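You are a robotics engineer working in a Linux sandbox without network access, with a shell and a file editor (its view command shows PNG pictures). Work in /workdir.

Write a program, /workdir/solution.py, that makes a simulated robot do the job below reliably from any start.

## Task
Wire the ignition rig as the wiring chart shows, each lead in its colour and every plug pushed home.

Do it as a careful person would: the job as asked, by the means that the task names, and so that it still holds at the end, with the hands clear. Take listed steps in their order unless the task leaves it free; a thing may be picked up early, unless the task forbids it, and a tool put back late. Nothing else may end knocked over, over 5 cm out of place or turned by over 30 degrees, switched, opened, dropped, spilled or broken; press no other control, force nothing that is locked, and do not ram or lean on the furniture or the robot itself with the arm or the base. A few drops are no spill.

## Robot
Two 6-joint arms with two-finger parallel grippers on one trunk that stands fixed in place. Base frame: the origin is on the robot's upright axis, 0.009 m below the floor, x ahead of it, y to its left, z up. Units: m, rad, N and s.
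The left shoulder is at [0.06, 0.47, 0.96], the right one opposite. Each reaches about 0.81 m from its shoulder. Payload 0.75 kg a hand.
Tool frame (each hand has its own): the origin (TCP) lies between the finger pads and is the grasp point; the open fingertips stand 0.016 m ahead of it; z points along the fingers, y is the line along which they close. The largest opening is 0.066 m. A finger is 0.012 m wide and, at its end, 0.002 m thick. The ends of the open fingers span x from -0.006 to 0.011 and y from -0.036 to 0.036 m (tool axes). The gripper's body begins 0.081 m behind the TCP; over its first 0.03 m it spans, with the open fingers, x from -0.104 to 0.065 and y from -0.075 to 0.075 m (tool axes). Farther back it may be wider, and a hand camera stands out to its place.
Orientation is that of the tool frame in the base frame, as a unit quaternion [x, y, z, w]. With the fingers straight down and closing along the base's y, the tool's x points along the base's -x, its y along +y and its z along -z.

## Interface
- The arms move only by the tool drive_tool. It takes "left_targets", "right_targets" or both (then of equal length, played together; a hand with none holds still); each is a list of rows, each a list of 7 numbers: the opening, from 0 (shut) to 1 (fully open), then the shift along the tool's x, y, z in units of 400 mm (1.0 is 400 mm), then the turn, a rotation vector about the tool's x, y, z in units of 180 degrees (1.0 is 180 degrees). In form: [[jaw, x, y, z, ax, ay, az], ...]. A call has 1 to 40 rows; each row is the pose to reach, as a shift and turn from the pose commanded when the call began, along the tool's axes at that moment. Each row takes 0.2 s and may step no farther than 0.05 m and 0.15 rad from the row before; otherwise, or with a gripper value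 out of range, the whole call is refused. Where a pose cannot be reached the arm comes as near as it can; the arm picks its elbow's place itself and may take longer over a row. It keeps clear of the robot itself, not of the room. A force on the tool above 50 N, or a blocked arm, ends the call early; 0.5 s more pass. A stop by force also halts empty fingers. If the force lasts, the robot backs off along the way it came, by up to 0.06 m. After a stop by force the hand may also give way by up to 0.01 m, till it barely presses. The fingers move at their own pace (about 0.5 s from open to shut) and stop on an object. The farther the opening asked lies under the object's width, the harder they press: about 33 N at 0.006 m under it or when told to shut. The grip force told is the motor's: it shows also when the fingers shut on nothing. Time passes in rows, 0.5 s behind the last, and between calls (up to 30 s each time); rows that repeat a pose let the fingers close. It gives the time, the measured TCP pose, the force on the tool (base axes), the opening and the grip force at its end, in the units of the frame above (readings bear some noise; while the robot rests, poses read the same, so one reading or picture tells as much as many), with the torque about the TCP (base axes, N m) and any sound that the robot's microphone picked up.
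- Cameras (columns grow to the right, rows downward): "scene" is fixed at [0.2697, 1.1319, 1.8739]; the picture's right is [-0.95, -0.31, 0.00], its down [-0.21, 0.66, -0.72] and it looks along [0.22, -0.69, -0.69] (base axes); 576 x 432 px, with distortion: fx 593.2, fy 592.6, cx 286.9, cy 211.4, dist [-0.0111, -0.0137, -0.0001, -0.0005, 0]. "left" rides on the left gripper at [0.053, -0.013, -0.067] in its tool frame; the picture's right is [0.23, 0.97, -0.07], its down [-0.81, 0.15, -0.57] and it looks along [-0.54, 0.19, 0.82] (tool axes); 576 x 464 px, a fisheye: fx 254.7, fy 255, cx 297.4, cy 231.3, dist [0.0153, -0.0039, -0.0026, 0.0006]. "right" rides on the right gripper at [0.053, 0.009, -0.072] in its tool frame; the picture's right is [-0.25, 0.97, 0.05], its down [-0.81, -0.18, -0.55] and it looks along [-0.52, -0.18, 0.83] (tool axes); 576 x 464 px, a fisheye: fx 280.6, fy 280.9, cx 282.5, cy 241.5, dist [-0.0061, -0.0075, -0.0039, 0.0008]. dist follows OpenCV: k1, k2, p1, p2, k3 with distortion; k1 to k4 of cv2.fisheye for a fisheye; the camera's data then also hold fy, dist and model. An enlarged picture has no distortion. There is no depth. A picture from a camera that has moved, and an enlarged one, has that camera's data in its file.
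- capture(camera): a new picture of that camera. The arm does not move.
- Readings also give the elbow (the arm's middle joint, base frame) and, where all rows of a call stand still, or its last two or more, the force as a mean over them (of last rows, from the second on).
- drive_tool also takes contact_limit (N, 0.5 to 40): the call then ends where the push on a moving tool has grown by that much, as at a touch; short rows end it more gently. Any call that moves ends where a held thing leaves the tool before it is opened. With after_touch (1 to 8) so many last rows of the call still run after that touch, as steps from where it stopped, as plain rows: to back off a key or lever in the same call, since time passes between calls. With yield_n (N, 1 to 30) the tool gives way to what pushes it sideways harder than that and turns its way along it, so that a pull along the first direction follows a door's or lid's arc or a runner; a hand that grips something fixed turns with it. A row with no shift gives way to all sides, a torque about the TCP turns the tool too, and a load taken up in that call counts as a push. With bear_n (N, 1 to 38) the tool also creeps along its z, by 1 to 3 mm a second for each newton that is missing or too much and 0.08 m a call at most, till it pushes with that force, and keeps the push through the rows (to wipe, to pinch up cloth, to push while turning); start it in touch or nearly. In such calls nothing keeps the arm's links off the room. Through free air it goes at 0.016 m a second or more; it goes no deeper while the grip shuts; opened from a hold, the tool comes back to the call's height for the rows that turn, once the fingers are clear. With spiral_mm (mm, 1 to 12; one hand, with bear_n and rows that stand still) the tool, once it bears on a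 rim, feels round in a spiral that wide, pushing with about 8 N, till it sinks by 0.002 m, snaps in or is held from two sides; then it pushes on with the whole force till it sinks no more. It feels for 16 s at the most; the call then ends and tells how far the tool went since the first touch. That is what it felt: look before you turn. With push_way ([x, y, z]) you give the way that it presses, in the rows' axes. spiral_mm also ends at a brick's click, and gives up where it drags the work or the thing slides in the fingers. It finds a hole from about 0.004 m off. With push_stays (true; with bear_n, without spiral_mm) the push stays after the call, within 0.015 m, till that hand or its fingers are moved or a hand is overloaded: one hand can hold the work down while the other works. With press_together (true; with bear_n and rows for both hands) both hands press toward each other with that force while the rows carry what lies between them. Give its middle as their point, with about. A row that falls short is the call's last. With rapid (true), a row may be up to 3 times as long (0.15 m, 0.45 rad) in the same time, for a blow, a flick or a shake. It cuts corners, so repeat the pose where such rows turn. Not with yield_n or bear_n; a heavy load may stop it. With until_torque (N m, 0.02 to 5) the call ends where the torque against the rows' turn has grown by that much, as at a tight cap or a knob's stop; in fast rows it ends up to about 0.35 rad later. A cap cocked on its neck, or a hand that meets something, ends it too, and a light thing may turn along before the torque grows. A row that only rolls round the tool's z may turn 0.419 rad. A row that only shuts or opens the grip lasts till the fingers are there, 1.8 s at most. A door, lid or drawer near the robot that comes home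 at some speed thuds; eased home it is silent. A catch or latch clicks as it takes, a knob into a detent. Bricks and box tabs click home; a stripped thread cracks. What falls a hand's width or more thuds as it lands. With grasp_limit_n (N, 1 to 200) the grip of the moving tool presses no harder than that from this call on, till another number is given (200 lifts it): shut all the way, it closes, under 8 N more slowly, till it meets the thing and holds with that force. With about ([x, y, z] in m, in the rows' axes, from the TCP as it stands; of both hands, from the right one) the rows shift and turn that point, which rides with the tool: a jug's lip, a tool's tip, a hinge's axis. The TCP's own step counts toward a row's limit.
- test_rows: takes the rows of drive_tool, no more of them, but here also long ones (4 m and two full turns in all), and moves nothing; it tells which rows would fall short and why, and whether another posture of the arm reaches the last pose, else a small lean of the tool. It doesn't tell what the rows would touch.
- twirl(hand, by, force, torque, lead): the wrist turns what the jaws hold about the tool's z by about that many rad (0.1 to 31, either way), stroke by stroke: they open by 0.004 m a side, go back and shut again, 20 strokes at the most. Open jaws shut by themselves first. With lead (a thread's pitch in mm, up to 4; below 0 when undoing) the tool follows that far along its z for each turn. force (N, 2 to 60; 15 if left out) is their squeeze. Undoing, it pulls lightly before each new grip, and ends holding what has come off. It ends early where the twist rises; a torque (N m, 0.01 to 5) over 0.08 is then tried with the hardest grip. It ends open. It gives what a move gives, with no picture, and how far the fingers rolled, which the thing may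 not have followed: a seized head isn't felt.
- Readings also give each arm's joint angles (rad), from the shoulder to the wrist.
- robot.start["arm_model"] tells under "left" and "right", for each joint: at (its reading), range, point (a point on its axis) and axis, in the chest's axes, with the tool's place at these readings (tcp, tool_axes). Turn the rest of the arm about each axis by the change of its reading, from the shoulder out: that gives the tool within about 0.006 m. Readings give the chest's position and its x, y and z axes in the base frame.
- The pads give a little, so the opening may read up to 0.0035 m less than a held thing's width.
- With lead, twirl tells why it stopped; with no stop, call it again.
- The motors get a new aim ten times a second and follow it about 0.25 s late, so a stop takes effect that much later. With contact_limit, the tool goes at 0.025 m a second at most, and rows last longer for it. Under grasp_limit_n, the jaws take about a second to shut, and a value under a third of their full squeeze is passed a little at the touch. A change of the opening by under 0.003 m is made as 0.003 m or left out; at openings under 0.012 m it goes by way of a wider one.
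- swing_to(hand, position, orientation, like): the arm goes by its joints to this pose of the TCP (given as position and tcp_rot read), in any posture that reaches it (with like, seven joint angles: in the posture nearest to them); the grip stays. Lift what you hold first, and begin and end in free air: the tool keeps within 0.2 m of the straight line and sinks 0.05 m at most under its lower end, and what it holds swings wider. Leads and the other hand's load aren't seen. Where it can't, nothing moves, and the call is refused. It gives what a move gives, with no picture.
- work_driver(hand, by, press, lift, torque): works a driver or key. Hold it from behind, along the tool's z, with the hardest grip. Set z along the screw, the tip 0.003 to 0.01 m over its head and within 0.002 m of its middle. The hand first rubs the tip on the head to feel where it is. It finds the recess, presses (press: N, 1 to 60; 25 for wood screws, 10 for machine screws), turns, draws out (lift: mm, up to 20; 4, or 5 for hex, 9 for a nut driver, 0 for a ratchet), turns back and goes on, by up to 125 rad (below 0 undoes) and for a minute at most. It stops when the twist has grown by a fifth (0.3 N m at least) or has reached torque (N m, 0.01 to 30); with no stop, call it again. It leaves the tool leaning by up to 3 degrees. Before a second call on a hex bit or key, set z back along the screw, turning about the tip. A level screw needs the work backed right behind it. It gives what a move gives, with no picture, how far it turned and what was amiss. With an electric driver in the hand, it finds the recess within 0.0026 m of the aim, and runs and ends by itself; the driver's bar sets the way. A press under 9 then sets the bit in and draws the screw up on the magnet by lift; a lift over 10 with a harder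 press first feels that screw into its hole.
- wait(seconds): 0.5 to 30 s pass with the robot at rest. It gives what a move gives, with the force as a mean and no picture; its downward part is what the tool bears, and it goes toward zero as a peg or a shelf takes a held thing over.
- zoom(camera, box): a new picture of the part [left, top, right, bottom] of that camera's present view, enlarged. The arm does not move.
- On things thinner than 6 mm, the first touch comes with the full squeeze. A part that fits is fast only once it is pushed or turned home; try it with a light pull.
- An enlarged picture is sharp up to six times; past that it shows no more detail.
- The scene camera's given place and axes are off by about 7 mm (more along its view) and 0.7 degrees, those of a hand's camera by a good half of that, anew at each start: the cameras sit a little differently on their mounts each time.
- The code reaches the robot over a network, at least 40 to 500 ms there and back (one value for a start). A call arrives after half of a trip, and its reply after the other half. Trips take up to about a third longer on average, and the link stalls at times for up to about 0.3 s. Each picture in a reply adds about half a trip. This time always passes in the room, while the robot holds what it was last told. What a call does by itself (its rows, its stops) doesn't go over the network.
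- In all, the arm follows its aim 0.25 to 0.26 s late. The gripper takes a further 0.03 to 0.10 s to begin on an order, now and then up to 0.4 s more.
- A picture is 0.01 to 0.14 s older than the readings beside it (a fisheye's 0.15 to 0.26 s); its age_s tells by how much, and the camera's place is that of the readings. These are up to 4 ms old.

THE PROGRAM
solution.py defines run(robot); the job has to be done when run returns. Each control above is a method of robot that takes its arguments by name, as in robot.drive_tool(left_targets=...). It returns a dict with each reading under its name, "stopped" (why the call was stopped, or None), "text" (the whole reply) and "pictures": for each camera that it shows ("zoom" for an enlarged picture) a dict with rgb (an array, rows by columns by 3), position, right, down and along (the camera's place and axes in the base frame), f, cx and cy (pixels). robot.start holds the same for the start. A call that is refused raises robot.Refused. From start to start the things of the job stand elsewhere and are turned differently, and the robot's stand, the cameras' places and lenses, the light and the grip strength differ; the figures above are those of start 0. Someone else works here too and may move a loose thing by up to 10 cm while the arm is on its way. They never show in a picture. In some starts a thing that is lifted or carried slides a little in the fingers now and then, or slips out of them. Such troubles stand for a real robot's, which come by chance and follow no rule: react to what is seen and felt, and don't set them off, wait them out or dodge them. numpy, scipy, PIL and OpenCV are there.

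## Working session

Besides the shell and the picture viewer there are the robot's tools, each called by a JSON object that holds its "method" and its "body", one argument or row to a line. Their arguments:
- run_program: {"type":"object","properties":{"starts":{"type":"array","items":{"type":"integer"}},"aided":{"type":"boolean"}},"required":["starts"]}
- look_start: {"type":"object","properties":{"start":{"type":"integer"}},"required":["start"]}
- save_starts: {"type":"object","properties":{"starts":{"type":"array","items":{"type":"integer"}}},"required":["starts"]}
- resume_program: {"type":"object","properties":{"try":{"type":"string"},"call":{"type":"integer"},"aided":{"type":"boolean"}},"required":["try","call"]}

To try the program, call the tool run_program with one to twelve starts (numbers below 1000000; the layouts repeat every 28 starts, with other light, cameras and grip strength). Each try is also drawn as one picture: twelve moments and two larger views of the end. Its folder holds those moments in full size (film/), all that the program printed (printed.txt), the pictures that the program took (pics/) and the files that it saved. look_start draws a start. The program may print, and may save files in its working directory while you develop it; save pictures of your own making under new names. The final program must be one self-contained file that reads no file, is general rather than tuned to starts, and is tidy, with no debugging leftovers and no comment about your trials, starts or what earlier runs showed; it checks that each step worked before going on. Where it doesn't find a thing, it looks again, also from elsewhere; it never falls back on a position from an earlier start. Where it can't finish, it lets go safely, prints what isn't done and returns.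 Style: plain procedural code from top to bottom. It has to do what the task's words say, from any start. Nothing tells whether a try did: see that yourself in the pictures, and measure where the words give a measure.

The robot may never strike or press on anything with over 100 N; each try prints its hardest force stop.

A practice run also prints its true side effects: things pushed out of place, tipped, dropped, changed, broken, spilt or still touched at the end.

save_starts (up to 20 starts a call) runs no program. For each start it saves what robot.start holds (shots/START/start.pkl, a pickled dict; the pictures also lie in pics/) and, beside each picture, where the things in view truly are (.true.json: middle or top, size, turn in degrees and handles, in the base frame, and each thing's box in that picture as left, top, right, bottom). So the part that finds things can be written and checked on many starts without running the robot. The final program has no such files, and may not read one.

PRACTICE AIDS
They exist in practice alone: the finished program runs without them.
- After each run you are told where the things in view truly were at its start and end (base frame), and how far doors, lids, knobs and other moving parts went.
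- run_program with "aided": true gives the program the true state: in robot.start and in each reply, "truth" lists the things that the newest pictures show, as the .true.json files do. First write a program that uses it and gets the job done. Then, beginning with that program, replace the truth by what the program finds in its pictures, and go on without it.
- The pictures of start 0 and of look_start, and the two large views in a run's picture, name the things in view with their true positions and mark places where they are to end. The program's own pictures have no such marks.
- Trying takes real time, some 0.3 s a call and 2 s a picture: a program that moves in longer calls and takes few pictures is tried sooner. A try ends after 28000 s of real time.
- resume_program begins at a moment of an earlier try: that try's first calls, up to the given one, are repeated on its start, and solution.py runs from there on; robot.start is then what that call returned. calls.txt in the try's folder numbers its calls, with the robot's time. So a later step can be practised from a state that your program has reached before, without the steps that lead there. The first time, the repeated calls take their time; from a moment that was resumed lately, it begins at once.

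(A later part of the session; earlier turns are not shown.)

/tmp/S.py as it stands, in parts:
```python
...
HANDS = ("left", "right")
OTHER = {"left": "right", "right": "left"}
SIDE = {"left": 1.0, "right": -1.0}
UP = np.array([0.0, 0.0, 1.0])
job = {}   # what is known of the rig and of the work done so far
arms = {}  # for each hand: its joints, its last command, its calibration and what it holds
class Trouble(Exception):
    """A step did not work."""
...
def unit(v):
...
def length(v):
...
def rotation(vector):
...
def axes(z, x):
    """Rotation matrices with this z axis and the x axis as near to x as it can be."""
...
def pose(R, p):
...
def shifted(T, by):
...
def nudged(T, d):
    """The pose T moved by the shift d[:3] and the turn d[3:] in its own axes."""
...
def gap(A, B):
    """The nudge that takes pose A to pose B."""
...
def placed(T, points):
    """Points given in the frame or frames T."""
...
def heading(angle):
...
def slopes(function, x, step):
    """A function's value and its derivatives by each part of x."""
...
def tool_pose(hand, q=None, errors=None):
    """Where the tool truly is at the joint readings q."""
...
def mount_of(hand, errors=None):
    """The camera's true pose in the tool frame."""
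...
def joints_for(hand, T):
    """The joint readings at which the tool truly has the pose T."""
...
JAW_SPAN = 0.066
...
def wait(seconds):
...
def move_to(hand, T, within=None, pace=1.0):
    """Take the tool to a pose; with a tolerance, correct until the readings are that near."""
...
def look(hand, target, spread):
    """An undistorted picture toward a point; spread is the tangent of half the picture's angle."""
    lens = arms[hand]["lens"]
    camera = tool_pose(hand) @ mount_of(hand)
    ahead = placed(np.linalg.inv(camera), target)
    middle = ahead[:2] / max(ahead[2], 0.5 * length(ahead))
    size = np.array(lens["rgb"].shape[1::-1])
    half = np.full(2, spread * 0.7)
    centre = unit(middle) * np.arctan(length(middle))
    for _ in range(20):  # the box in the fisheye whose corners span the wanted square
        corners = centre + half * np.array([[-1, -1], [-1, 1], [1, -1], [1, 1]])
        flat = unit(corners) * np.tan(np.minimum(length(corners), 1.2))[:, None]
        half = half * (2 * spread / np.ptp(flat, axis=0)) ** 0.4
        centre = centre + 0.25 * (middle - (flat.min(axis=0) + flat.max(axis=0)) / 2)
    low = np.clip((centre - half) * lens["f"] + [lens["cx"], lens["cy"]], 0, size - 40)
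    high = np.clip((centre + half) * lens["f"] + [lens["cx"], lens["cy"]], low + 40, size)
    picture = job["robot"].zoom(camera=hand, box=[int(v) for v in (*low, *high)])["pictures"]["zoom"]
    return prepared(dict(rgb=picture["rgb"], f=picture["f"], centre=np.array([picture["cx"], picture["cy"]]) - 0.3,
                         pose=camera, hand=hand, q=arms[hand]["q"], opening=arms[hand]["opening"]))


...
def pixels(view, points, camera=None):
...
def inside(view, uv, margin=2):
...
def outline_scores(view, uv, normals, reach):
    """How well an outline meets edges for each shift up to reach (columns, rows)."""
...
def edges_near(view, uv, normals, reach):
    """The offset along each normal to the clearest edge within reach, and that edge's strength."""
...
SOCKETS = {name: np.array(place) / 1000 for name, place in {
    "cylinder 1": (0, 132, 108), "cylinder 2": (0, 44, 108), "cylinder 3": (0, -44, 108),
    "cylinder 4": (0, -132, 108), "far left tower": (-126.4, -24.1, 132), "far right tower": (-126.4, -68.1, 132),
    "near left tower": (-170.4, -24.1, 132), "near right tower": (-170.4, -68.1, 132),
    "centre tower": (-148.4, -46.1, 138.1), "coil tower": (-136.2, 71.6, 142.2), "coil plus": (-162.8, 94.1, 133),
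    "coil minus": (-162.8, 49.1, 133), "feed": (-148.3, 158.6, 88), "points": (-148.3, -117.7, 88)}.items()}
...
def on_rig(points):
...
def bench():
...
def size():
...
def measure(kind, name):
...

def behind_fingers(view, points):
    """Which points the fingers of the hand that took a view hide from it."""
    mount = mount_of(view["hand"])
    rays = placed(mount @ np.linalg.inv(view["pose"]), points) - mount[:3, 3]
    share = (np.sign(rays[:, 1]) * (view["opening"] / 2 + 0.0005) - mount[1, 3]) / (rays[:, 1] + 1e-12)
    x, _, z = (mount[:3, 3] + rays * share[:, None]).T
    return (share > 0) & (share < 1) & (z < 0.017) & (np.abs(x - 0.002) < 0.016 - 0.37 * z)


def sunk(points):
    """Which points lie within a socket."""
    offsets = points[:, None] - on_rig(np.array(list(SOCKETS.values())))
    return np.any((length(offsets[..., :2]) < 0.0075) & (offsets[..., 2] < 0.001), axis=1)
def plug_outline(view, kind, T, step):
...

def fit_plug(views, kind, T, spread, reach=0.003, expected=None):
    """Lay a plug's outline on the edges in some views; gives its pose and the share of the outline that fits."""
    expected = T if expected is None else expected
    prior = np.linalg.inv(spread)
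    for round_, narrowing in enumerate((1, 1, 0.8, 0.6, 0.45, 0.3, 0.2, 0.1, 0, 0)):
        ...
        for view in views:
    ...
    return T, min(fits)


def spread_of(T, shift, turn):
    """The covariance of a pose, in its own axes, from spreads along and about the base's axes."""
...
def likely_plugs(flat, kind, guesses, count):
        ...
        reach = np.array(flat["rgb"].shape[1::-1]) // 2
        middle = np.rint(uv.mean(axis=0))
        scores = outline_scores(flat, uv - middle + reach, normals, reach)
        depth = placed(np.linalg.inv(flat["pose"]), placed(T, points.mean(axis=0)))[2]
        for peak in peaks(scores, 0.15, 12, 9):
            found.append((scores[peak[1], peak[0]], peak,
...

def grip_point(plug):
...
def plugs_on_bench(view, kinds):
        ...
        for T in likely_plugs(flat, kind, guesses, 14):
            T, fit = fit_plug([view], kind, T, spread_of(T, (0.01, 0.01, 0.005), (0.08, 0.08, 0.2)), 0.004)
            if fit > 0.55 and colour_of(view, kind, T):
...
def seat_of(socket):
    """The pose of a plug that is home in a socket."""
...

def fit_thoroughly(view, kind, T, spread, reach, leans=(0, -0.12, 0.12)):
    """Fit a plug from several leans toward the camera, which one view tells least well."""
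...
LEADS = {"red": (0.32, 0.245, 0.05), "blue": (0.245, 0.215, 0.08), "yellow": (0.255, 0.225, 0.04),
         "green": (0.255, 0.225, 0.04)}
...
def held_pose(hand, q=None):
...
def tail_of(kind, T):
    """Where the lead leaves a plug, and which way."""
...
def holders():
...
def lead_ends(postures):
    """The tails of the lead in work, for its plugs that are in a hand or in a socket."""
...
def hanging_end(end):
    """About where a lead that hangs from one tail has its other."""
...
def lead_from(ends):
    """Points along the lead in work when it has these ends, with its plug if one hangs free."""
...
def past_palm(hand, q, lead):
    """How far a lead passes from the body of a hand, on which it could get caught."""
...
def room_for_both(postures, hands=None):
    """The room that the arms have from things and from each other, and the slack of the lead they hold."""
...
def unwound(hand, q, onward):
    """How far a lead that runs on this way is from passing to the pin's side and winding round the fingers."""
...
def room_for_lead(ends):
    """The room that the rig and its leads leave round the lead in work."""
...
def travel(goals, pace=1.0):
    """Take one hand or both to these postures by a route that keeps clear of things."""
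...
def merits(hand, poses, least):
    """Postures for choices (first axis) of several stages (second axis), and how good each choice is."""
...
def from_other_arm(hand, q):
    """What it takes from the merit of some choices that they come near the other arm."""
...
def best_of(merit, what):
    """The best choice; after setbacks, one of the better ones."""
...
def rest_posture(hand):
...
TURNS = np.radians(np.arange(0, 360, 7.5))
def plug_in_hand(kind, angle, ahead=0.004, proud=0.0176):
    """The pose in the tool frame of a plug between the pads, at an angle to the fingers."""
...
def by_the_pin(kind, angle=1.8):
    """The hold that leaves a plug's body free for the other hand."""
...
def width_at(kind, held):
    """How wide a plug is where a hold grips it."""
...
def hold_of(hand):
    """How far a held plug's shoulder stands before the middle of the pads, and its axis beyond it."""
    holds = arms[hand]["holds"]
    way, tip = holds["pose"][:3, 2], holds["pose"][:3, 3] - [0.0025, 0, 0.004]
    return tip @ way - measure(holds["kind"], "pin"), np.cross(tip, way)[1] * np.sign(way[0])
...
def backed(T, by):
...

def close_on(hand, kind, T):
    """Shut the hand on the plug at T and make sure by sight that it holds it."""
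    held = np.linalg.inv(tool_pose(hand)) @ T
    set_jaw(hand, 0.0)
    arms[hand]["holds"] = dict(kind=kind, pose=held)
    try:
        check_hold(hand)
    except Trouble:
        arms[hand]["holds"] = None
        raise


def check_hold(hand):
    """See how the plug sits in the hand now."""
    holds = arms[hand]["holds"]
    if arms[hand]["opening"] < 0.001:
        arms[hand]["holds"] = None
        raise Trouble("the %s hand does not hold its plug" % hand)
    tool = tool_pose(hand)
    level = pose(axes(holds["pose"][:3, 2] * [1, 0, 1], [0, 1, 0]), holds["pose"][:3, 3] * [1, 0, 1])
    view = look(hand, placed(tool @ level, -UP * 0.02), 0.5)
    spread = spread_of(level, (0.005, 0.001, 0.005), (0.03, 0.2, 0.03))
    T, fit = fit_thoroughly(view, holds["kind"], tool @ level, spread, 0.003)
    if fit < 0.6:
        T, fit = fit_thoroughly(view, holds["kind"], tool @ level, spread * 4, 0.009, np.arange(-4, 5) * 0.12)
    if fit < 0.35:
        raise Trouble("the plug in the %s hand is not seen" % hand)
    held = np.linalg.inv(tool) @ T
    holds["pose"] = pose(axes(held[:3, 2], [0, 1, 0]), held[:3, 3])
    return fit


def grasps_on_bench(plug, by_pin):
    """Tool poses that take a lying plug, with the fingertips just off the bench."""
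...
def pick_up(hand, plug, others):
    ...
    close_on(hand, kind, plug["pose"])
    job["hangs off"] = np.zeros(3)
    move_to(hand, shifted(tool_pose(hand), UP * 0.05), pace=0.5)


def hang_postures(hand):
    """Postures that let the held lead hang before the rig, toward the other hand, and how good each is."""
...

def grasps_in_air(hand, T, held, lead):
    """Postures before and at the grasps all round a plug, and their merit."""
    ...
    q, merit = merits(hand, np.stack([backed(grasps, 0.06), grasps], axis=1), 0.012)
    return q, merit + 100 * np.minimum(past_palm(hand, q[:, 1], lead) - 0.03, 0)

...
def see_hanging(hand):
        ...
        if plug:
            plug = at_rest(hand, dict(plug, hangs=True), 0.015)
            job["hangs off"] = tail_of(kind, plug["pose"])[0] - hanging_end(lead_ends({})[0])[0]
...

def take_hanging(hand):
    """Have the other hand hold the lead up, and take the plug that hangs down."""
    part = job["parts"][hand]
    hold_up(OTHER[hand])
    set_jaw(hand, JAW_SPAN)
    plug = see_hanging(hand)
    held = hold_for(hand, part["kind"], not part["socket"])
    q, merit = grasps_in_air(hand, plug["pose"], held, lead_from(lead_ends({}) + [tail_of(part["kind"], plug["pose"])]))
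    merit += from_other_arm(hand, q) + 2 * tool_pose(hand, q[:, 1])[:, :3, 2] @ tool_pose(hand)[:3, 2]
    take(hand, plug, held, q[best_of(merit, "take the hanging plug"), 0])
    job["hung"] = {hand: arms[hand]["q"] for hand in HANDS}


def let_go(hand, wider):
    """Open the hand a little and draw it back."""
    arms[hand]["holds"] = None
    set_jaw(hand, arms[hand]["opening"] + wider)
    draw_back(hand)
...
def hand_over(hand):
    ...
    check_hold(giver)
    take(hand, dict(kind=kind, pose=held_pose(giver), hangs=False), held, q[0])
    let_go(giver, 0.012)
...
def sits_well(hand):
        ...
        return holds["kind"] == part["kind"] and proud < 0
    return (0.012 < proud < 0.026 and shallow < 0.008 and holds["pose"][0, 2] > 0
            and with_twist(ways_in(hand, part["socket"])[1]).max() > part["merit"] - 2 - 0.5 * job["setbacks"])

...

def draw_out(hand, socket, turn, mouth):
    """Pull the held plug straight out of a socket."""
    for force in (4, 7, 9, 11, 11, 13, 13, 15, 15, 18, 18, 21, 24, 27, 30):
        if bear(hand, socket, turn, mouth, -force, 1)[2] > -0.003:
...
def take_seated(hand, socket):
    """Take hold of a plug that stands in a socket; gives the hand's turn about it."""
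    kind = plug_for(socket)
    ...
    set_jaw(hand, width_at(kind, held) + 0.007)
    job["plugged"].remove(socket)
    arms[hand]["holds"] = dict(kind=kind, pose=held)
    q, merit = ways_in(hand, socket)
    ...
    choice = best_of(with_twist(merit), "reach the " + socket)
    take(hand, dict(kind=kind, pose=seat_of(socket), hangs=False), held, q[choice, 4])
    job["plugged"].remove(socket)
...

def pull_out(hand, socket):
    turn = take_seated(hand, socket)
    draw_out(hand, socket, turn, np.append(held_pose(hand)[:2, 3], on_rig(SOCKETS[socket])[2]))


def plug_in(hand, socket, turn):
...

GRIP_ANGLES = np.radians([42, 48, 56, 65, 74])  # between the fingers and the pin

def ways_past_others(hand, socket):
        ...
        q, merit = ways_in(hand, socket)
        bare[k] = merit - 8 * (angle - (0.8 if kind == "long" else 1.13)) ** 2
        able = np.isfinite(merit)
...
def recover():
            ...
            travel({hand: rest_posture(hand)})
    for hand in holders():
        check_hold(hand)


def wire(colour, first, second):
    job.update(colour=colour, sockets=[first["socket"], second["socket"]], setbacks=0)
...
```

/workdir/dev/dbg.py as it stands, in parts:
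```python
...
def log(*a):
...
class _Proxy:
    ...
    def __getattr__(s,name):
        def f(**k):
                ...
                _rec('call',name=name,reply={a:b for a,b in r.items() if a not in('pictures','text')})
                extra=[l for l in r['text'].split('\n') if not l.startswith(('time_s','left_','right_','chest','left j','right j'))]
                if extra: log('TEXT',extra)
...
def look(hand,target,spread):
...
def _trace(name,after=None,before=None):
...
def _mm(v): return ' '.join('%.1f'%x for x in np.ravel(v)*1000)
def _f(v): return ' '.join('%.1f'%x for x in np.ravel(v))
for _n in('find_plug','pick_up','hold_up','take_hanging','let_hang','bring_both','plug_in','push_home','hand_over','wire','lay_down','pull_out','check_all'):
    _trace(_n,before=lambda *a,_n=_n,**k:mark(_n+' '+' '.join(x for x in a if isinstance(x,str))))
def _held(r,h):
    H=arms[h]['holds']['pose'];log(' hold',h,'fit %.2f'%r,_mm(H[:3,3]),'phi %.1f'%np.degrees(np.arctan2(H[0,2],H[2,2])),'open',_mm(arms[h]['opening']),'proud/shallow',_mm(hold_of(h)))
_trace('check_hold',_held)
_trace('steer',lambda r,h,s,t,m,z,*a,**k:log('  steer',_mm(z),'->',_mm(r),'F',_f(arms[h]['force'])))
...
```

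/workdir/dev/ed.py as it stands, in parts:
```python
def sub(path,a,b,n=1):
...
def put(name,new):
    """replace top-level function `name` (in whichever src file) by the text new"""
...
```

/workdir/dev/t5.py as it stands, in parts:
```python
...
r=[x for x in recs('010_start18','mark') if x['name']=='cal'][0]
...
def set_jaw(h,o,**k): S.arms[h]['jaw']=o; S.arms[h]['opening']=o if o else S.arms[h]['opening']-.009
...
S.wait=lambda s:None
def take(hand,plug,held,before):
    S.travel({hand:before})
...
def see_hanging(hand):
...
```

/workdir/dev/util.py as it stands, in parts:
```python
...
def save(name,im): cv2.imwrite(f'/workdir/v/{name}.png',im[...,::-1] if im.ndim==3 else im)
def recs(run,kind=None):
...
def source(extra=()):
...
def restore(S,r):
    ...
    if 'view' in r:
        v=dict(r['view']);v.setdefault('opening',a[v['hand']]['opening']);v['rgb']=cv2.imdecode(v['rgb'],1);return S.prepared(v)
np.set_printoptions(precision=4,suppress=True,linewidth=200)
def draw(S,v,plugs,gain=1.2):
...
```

View /workdir/v/m.png

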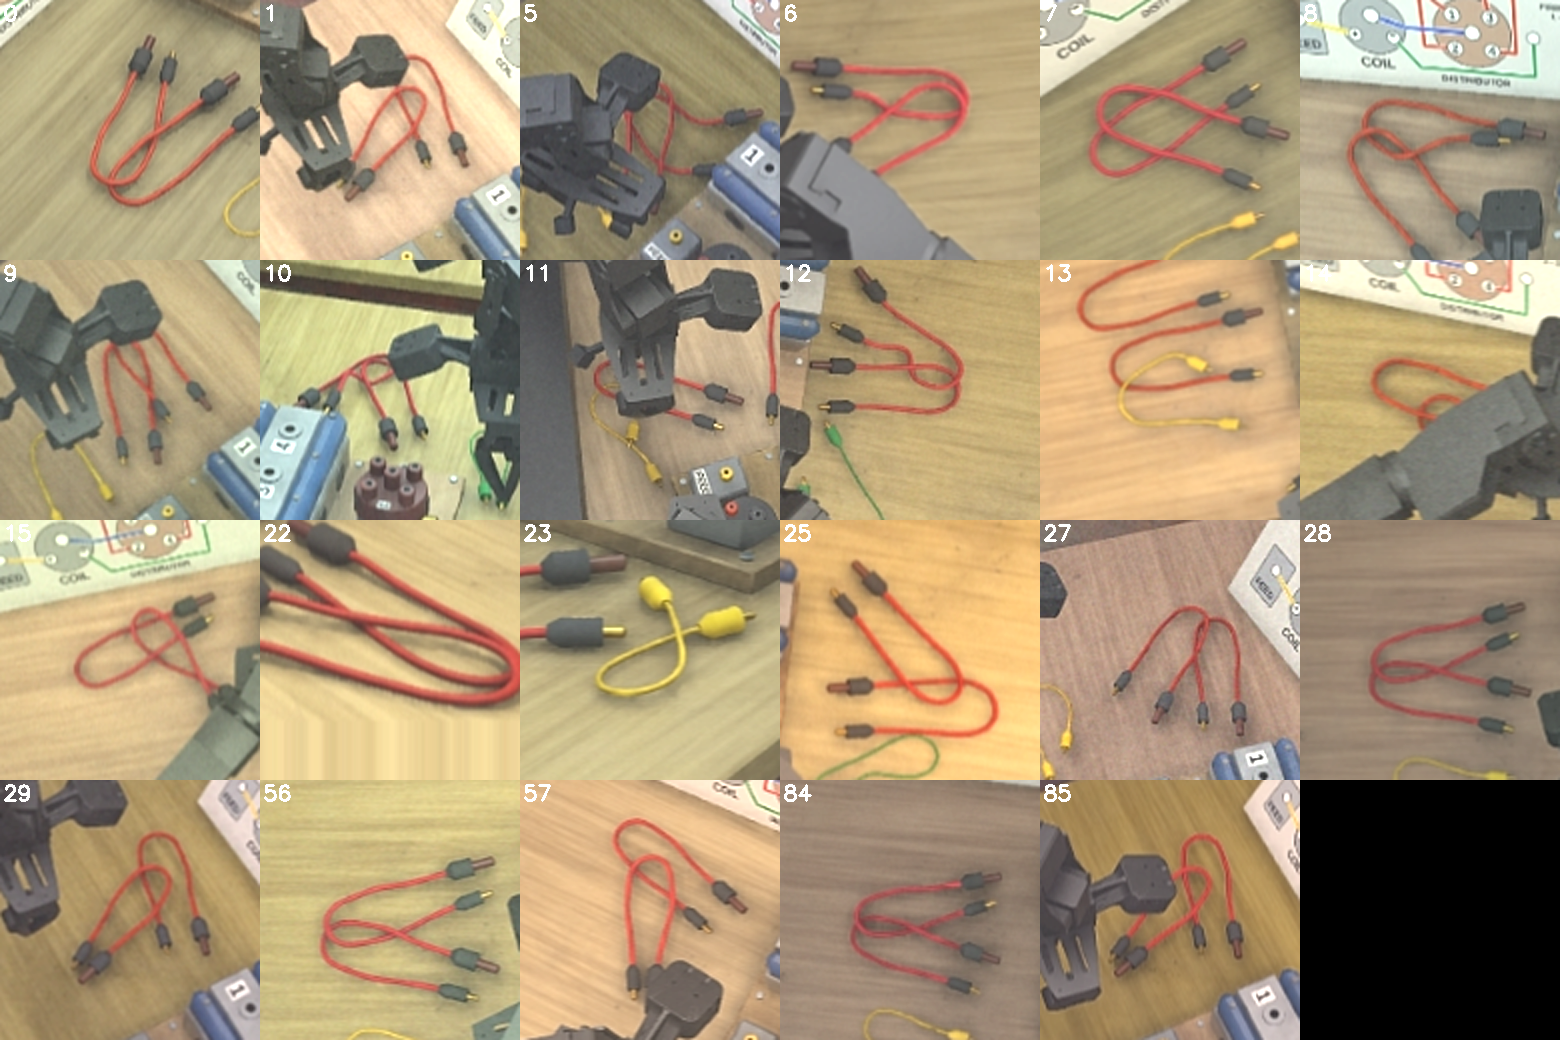

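```bash
cd /workdir && python3 - <<'EOF'
import sys;sys.path.insert(0,'dev')
from ed import sub,put
put('behind_fingers','''
def behind_fingers(view, points):
    """Which points the fingers of either hand hide in a view."""
    hidden = np.zeros(len(points), bool)
    for camera, opening in view["hands"]:
        rays = placed(camera @ np.linalg.inv(view["pose"]), points) - camera[:3, 3]
        for pad in (opening / 2 + 0.0005, -opening / 2 - 0.0005):
            share = (pad - camera[1, 3]) / (rays[:, 1] + 1e-12)
            x, _, z = (camera[:3, 3] + rays * share[:, None]).T
            hidden |= (share > 0) & (share < 1) & (np.abs(z + 0.03) < 0.047) & (np.abs(x - 0.002) < 0.016 - 0.37 * z)
    return hidden
''')
sub('30_pictures','''pose=camera, hand=hand, q=arms[hand]["q"], opening=arms[hand]["opening"]))''','''pose=camera, hand=hand, q=arms[hand]["q"],
                         hands=[(np.linalg.inv(tool_pose(h)) @ camera, arms[h]["opening"]) for h in HANDS]))''')
sub('dev/util.py',"v.setdefault('opening',a[v['hand']]['opening'])","v['hands']=[(np.linalg.inv(S.tool_pose(h))@v['pose'],a[h]['opening']) for h in a]")
put('fit_plug','''
def fit_plug(view, kind, T, spread, reach=0.003, expected=None):
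    """Lay a plug's outline on the edges in a view; gives its pose and the share of the outline that fits."""
    expected = T if expected is None else expected
    prior = np.linalg.inv(spread)
    for round_, narrowing in enumerate((1, 1, 0.8, 0.6, 0.45, 0.3, 0.2, 0.1, 0, 0)):
        per_metre = view["f"] / length(T[:3, 3] - view["pose"][:3, 3])
        points, uv, normals = plug_outline(view, kind, T, np.clip(2 / per_metre, 0.0006, 0.0012))
        if len(uv) < 30:
            return T, 0.0
        if round_ == 0:
            span = max(int(reach * per_metre), 2)
            scores = cv2.GaussianBlur(outline_scores(view, uv, normals, [span] * 2), (0, 0), min(reach, 0.005) * per_metre / 8)
            offset, weight = normals @ (np.array(cv2.minMaxLoc(scores)[3]) - span), 1 / span
        else:
            span = max(min(reach, 0.003) * narrowing * per_metre, 2)
            offset, strength = edges_near(view, uv, normals, span)
            weight = np.minimum(strength / 8, 1) / (1 + (offset / (0.5 * span)) ** 2) ** 2 / (0.5 * span) ** 2
        _, J = slopes(lambda d: np.sum(pixels(view, placed(nudged(T, d), points)) * normals, axis=1), np.zeros(6), 1e-6)
        T = nudged(T, np.linalg.solve(prior + (J.T * weight) @ J, prior @ gap(T, expected) + (J.T * weight) @ offset))
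    return T, np.mean((np.abs(offset) < 0.6 + 0.0001 * per_metre) * np.clip(strength / 4 - 0.5, 0, 1))
''')
for f in ('50_plugs','70_handling'): sub(f,'fit_plug([view],','fit_plug(view,',0)
put('fit_thoroughly','''
def pivoted(T, point, axis, angles):
    R = rotation(np.outer(angles, axis))
    return pose(R, point - R @ point) @ T


def best_fit(views, kind, starts, spread, reach):
    """Fit a plug from one start after another, the expected pose first, until it fits well."""
    best = starts[0], 0.0
    for start in starts:
        for view in views:
            T, fit = fit_plug(view, kind, start, spread, reach, starts[0])
            if fit > 0.4:
                T, fit = fit_plug(view, kind, T, spread, 0.001, starts[0])
            miss = gap(starts[0], T)
            fit -= 0.003 * miss @ np.linalg.solve(spread, miss)
            if fit > best[1]:
                best = T, fit
        if best[1] > 0.78:
            break
    return best


def fit_free(view, kind, T, reach):
    """Fit a plug that nothing holds, from several leans and distances, which one view tells least well."""
    middle = placed(T, -UP * 0.025)
    sight = unit(middle - view["pose"][:3, 3])
    starts = [shifted(leaning, sight * farther) for farther in (0, -0.6 * reach, 0.6 * reach)
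              for leaning in pivoted(T, middle, unit(np.cross(T[:3, 2], sight)), (0, -0.12, 0.12))]
    return best_fit([view], kind, starts, spread_of(T, reach, 0.2), reach)


def fit_held(view, hand, T, play, pivot):
    """Fit the plug in a hand, which may have squeezed it narrower and let it slide and pivot between the pads."""
    tool = tool_pose(hand)
    squeezed = dict(view, pose=tool @ np.diag([1, 1 / 0.94, 1, 1]) @ np.linalg.inv(tool) @ view["pose"])
    starts = pivoted(T, placed(tool, PADS), tool[:3, 1], pivot * np.array([0, -0.6, 0.6, -1.2, 1.2, -2, 2]))
    spread = spread_of(np.linalg.inv(tool) @ T, play, (0.03, pivot, 0.03))
    return best_fit([squeezed, view], arms[hand]["holds"]["kind"], starts, spread, 1.5 * np.max(play))
''')
sub('50_plugs','TINTS = ','PADS = np.array([0.0025, 0, 0.004])  # the middle of the pads in the tool frame\nTINTS = ')
sub('70_handling','- [0.0025, 0, 0.004]','- PADS',0)
sub('50_plugs','''        middle = np.rint(uv.mean(axis=0))
''','''        middle = np.rint(uv.mean(axis=0))
        if not inside(flat, uv - middle + reach).all():
            continue
''')
put('check_hold','''
def check_hold(hand):
    """See how the plug sits in the hand now; tells whether it was seen. The fingers hide one held by its pin."""
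    holds, tool = arms[hand]["holds"], tool_pose(hand)
    level = pose(axes(holds["pose"][:3, 2] * [1, 0, 1], [0, 1, 0]), holds["pose"][:3, 3] * [1, 0, 1])
    if hold_of(hand)[0] < 0:
        holds["pose"] = level
        return arms[hand]["opening"] < 2 * measure(holds["kind"], "pin radius") + 0.001
    view = look(hand, placed(tool @ level, -UP * 0.02), 0.5)
    T, fit = fit_held(view, hand, tool @ level, (0.004, 0.001, 0.004), 0.2)
    if fit < 0.5:
        T, fit = fit_held(view, hand, tool @ level, (0.01, 0.002, 0.01), 0.35)
    if fit > 0.5:
        note_hold(hand, T)
    return fit > 0.5


def note_hold(hand, T):
    held = np.linalg.inv(tool_pose(hand)) @ T
    arms[hand]["holds"]["pose"] = pose(axes(held[:3, 2], [0, 1, 0]), held[:3, 3])
''')
put('close_on','''
def close_on(hand, kind, T):
    """Shut the hand on the plug at T and make sure that it holds it."""
    held = np.linalg.inv(tool_pose(hand)) @ T
    set_jaw(hand, 0.0)
    arms[hand]["holds"] = dict(kind=kind, pose=held)
    if arms[hand]["opening"] < 0.001 or not check_hold(hand):
        arms[hand]["holds"] = None
        raise Trouble("the %s hand did not get hold of its plug" % hand)
''')
put('at_rest','''
def look_at_plug(hand, plug, reach):
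    far = length(grip_point(plug) - (tool_pose(hand) @ mount_of(hand))[:3, 3])
    return look(hand, placed(plug["pose"], -UP * 0.025), (0.035 + reach) / far), far


def at_rest(hand, plug, reach):
    """Watch a plug that no hand holds until it is still; gives it as it then is."""
    last = None
    for attempt in range(12):
        view, far = look_at_plug(hand, plug, reach)
        T, fit = fit_free(view, plug["kind"], plug["pose"], reach)
        seen = dict(plug, pose=T) if fit > 0.62 else None
        if seen and last and length(grip_point(seen) - grip_point(last)) < 0.012 * far:
            return seen
        if seen:
            plug = dict(plug, pose=nudged(plug["pose"], gap(plug["pose"], T) / 2))
        else:
            reach = min(reach + 0.008, 0.03)
        last = seen
        wait(0.5 if seen and attempt % 2 == 0 else 1.7)
    raise Trouble("a plug is not seen at rest")


def in_other_hand(hand, plug, reach):
    """The plug that the other hand holds, as this hand sees it."""
    by_pin = hold_of(OTHER[hand])[0] < 0
    T, fit = fit_held(look_at_plug(hand, plug, reach)[0], OTHER[hand], plug["pose"], reach / 2, 0.2 if by_pin else 0.04)
    if fit > 0.5:
        return dict(plug, pose=T)
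    if reach > 0.005:
        raise Trouble("the plug in the %s hand is not seen" % OTHER[hand])
    return plug
''')
put('take','''
def take(hand, plug, held, before, see, play):
    """Go from the posture before a plug onto it by sight, with this much play in the jaws, and shut them."""
    kind = plug["kind"]
    travel({hand: before}, 0.7)
    set_jaw(hand, width_at(kind, held) + play)
    for reach in (0.012, 0.004, 0.004, 0.004):
        plug = see(hand, plug, reach)
        grasp = pose(axes(plug["pose"][:3, 2], tool_pose(hand, before)[:3, 1]), plug["pose"][:3, 3]) @ np.linalg.inv(held)
        miss = gap(tool_pose(hand), grasp)
        if length(miss[:3]) < 0.0017 and length(miss[3:]) < 0.07:
            break
        if room_for_both({hand: joints_for(hand, grasp)}) < -0.009:
            raise Trouble("a plug is not where there is room to take it")
        if length(miss[:2]) > 0.004 and miss[2] > 0.04:
            move_to(hand, backed(grasp, 0.035), pace=0.4)
        move_to(hand, grasp, within=0.0015, pace=0.4)
    if play > 0.012:
        set_jaw(hand, width_at(kind, held) + 0.007)
    close_on(hand, kind, plug["pose"])
''')
sub('70_handling','at_rest(hand, dict(plug, hangs=True), 0.015)','at_rest(hand, plug, 0.015)')
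sub('70_handling','take(hand, dict(kind=kind, pose=held_pose(giver), hangs=False), held, q[0])','take(hand, dict(kind=kind, pose=held_pose(giver)), held, q[0], in_other_hand, 0.011)')
sub('80_plugging','take(hand, dict(kind=kind, pose=seat_of(socket), hangs=False), held, q[choice, 4])','take(hand, dict(kind=kind, pose=seat_of(socket)), held, q[choice, 4], at_rest, 0.007)')
put('take_hanging','''
def take_hanging(hand):
    """Have the other hand hold the lead up before the rig, and take the plug that hangs down."""
    holder, part = OTHER[hand], job["parts"][hand]
    spot, along = on_rig([-0.29, 0, 0]), heading(job["rig"][3] + np.pi / 2)
    travel({hand: rest_posture(hand)})
    hold_up(holder, [spot + along * (SIDE[holder] * y - spot[1]) for y in (0.03, 0.09, -0.03)], -2 * SIDE[holder] * along)
    set_jaw(hand, JAW_SPAN)
    plug = see_hanging(hand)
    held = plug_in_hand(part["kind"], max(part["angle"], 1.12)) if part["socket"] else by_the_pin(part["kind"])
    tail, way = tail_of(part["kind"], plug["pose"])
    leads = [lead_from(lead_ends({}) + [(tail, unit(way * [bulge, bulge, 1]))]) for bulge in (1, 1.8)]
    q, merit = grasps_in_air(hand, plug["pose"], held, np.vstack(leads), 0.045)
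    merit += from_other_arm(hand, q) + tool_pose(hand, q[:, 1])[:, :3, 2] @ tool_pose(hand)[:3, 2]
    take(hand, plug, held, q[best_of(merit, "take the hanging plug"), 0], at_rest, 0.024)
    job["hung"] = {hand: arms[hand]["q"] for hand in HANDS}
''')
sub('70_handling','def grasps_in_air(hand, T, held, lead):','def grasps_in_air(hand, T, held, lead, margin=0.025):')
sub('70_handling','100 * np.minimum(past_palm(hand, q[:, 1], lead) - 0.03, 0)','150 * np.minimum(past_palm(hand, q[:, 1], lead) - margin, 0)')
put('hang_postures','')
put('hold_up','''
def hold_up(hand, spots, facing=np.zeros(3)):
    """Let the held lead hang over one of some spots of the bench, the first if it can be, and best leave the hand this way."""
    kind, held = arms[hand]["holds"]["kind"], arms[hand]["holds"]["pose"]
    places = np.array([spot + UP * z for spot in spots for z in (0.18, 0.22)])
    leans = [np.zeros(3)] + [heading(turn) * lean for turn in TURNS[::4] for lean in (0.3, 0.6, 0.9, 1.2)]
    R = np.array([rotation(lean) @ axes(-UP, heading(turn)) for lean in leans for turn in TURNS[::3]])
    below = hanging_end(tail_of(kind, pose(R, np.zeros(3)) @ held))[0]
    T = pose(R, places[:, None] - below).reshape(-1, 4, 4)
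    q, merit = merits(hand, T[:, None], 0.03)
    end = tail_of(kind, T @ held)
    job["hangs off"] = np.zeros(3)
    merit += (4 * T[:, 2, 3] - 1.5 * end[1][:, 2] + unit(end[1] * [1, 1, 0]) @ facing - 0.3 * length(q[:, 0] - arms[hand]["q"])
              - 15 * np.repeat(length((places - spots[0])[:, :2]), len(R)) + 40 * np.minimum(room_for_lead([end]), 0.08))
    free = (unwound(hand, q[:, 0], -UP) > 0.02) & (T[:, 2, 3] > bench() + LEADS[job["colour"]][0] * size() + 0.06)
    travel({hand: q[best_of(np.where(free, merit, -np.inf), "hold a lead up"), 0]}, 0.7)
''')
sub('70_handling','''    job["hangs off"] = np.zeros(3)
    move_to(hand, shifted(tool_pose(hand), UP * 0.05), pace=0.5)''','''    move_to(hand, shifted(tool_pose(hand), UP * 0.05), pace=0.5)
    spot = placed(plug["pose"], -UP * 0.14)
    hold_up(hand, [spot + unit((arms[hand]["shoulder"] - spot) * [1, 1, 0]) * by for by in (0, 0.05, -0.05, 0.1, 0.16)])
    check_hold(hand)''')
sub('80_plugging','''    return (0.012 < proud < 0.026 and shallow < 0.008 and holds["pose"][0, 2] > 0
''','''    angle = np.arctan2(holds["pose"][0, 2], holds["pose"][2, 2])
    return (0.012 < proud < 0.026 and shallow < 0.008 and 0.65 < angle < (1.08 if part["kind"] == "long" else 1.37)
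''')
sub('85_plan','[42, 48, 56, 65, 74]','[43, 48, 56, 65, 72]')
sub('85_plan','8 * (angle - (0.8 if kind == "long" else 1.13)) ** 2','25 * (angle - (0.82 if kind == "long" else 1.15)) ** 2')
sub('90_main','''    for hand in holders():
        check_hold(hand)
''','''    for hand in holders():
        check_hold(hand)
        if sunk(held_pose(hand)[None, :3, 3])[0]:
            draw_out(hand, min(job["sockets"], key=lambda socket: length(seat_of(socket)[:3, 3] - held_pose(hand)[:3, 3])))
''')
sub('80_plugging','''def draw_out(hand, socket, turn, mouth):
    """Pull the held plug straight out of a socket."""
''','''def as_it_stands(hand, socket):
    """The hand's turn about a socket in which its plug stands, and where the mouth is by its readings."""
    T = held_pose(hand)
    R = seat_of(socket)[:3, :3].T @ T[:3, :3]
    return np.arctan2(R[1, 0], R[0, 0]), np.append(T[:2, 3], on_rig(SOCKETS[socket])[2])


def draw_out(hand, socket):
    """Pull the held plug straight out of a socket."""
    turn, mouth = as_it_stands(hand, socket)
''')
sub('80_plugging','        draw_out(hand, socket, turn, mouth)\n','')
put('pull_out','''
def pull_out(hand, socket):
    take_seated(hand, socket)
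    draw_out(hand, socket)
''')
sub('80_plugging','''    job["plugged"].remove(socket)
    return TURNS[choice]''','''    job["plugged"].remove(socket)''')
sub('80_plugging',"stands in a socket; gives the hand's turn about it.","stands in a socket.")
sub('dev/dbg.py',"'fit %.2f'%r,","'seen' if r else 'UNSEEN',_FIT.pop() if _FIT else '',")
sub('dev/dbg.py',"_trace('check_hold',_held)","_FIT=[]\n_trace('best_fit',lambda r,*a:_FIT.__setitem__(slice(None),['%.2f'%r[1]]))\n_trace('check_hold',_held,lambda h:_FIT.clear())\n_trace('in_other_hand',lambda r,h,p,reach:log('  other',_FIT,_mm(gap(held_pose(OTHER[h]),r['pose']))))")
sub('dev/dbg.py',"'chest','left j'","'chest','stops so','left j'")
sub('dev/t5.py','def take(hand,plug,held,before):','def take(hand,plug,held,before,*a):')
EOF
cd dev && cat > t.py <<'EOF'
from util import *
import time
S=source()
ims=[]
for run,ns in (('021_start18',(53,59,63,65,81,85,91,94,117,192,198,223,225,327)),('021_start7',(57,64,68,70)),('021_start0',(59,63))):
  V={r['n']:r for r in recs(run,'view')};N=sorted(V);keep={}
  for n in ns:
    n=min(N,key=lambda k:abs(k-n));r=V[n];v=restore(S,r);h=v['hand'];S.look=lambda *a:v;t=time.time();o=S.OTHER[h]
    if r['who'][0]=='check_hold':
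        H=S.arms[h]['holds'];kind=H['kind'];T,fit=S.fit_held(v,h,S.held_pose(h),(.004,.001,.004),.2);S.note_hold(h,T);keep[h]=H['pose'];ex=np.array(S.hold_of(h))*1000
    elif 'hand_over' in r['who']:
        kind='long';S.arms[o]['holds']['pose']=keep[o] if o=='left' else S.by_the_pin('long')
        T,fit=S.fit_held(v,o,S.held_pose(o),.006,.04 if o=='left' else .2);ex=S.gap(S.held_pose(o),T)*1000
    else:
        kind='short';T0=S.pose(S.axes([.4,.19,-.9],[0,1,0]),[0.359,0.0347,0.9614]);T,fit=S.fit_free(v,kind,T0,.02);ex=S.gap(T0,T)*1000
    print(n,r['who'][0],'%.2f %.1fs'%(fit,time.time()-t),ex.round(1))
    im=draw(S,v,[dict(kind=kind,pose=T,fit=fit)],1.5);cv2.putText(im,'%d %s'%(n,r['who'][0]),(5,25),0,.9,(0,255,255),2)
    ims.append(cv2.resize(im,(280,280),interpolation=cv2.INTER_AREA))
save('m',np.vstack([np.hstack(ims[i:i+5]) for i in range(0,len(ims),5)]))
EOF
python3 t.py; python3 t5.py 18
```

```text
53 check_hold 0.72 0.7s [14.9  3.1]
59 check_hold 0.58 0.6s [14.9  3. ]
63 at_rest 0.78 1.0s [ 0.6  0.9  1.2  1.5 -6.  -0. ]
65 at_rest 0.61 0.9s [ 0.9  2.2  0.9 -3.4 -1.9  0. ]
81 at_rest 0.83 0.1s [  0.4  -0.6  -5.6 101.5  21.5   0. ]
85 at_rest 0.92 0.3s [ -0.7  -0.9  -4.9 106.3  15.3  -0. ]
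91 check_hold 0.72 0.7s [16.3  0.7]
94 check_hold 0.79 0.1s [16.2  0.1]
117 check_hold 0.78 0.1s [18.5 -1.9]
192 at_rest 0.99 0.3s [ 1.1  8.7 -5.8 26.1  2.5  0. ]
198 at_rest 0.97 0.3s [14.6  6.2 -6.8 33.4 81.3  0. ]
223 at_rest 0.99 0.1s [ 2.7  1.3 -4.  49.8  3.9  0. ]
225 at_rest 0.95 0.3s [ 18.8   5.7  -5.4  23.8 100.8   0. ]
327 check_hold 0.42 0.5s [21.9  0.7]
57 check_hold 0.48 0.8s [11.3  4.4]
64 check_hold 0.67 0.8s [13.   2.7]
68 at_rest 0.80 0.1s [ -0.3   2.2   0.6 -28.9  -0.3  -0.1]
70 at_rest 0.81 0.1s [ -0.4   1.8   0.7 -34.2  -6.   -0.1]
59 check_hold 0.69 0.9s [15.1  4.6]
63 at_rest 0.71 1.0s [ -1.7   1.6   1.6 -30.4  -6.1  -0.4]

START 18

 red: pick_up left(0s 1); hand_over right(3s 7); hand_over left(3s 2); take_hanging right(0s 13); bring_both right near left tower(0s 3); bring_one left cylinder 2(0s 1); 
 red: pick_up left(0s 2); hand_over right(3s 6); hand_over left(3s 2); take_hanging right(0s 10); bring_both right far left tower(1s 8); bring_one left cylinder 1(0s 1); 
 blue: pick_up left(0s 2); hand_over right(4s 6); hand_over left(3s 3); take_hanging right(0s 13); bring_both right centre tower(0s 2); bring_one left coil tower(1s 2); 
 red: pick_up right(0s 2); hand_over left(3s 6); hand_over right(3s 1); take_hanging left(1s 17); bring_both right far right tower(1s 7); hand_over right(5s 5); bring_one right cylinder 3(3s 4); 
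 red: pick_up right(0s 2); hand_over left(3s 4); hand_over right(4s 1); take_hanging leftTraceback (most recent call last):
  File "/tmp/S.py", line 1844, in wire
    next_step(first, second)
    ~~~~~~~~~^^^^^^^^^^^^^^^
  File "/tmp/S.py", line 1816, in next_step
    take_hanging(OTHER[holders()[0]])
    ~~~~~~~~~~~~^^^^^^^^^^^^^^^^^^^^^
  File "/workdir/dev/t5.py", line 43, in w
    t=time.time();dist[0]=0;print(n,*[x for x in a if isinstance(x,str)],end='\n' if V else '');r=f(*a);print('(%.0fs %.0f); '%(time.time()-t,dist[0]),end='');return r
                                                                                                  ~^^^^
  File "/tmp/S.py", line 1432, in take_hanging
    take(hand, plug, held, q[best_of(merit, "take the hanging plug"), 0], at_rest, 0.024)
                             ~~~~~~~^^^^^^^^^^^^^^^^^^^^^^^^^^^^^^^^
  File "/tmp/S.py", line 1115, in best_of
    raise Trouble("there is no room to " + what)
S.Trouble: there is no room to take the hanging plug

During handling of the above exception, another exception occurred:

Traceback (most recent call last):
  File "/workdir/dev/t5.py", line 51, in <module>
    try: S.wire(*step)
         ~~~~~~^^^^^^^
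  File "/tmp/S.py", line 1845, in wire
    except (Trouble, job["robot"].Refused) as trouble:
                     ~~~^^^^^^^^^
KeyError: 'robot'
```

```bash
cd /workdir && wc -l src/*
```

```text
  112 src/10_head.py
  207 src/20_arm.py
  103 src/30_pictures.py
  202 src/40_rig.py
  250 src/50_plugs.py
  244 src/55_room.py
   63 src/60_setup.py
  328 src/70_handling.py
  202 src/80_plugging.py
   54 src/85_plan.py
   97 src/90_main.py
 1862 total
```

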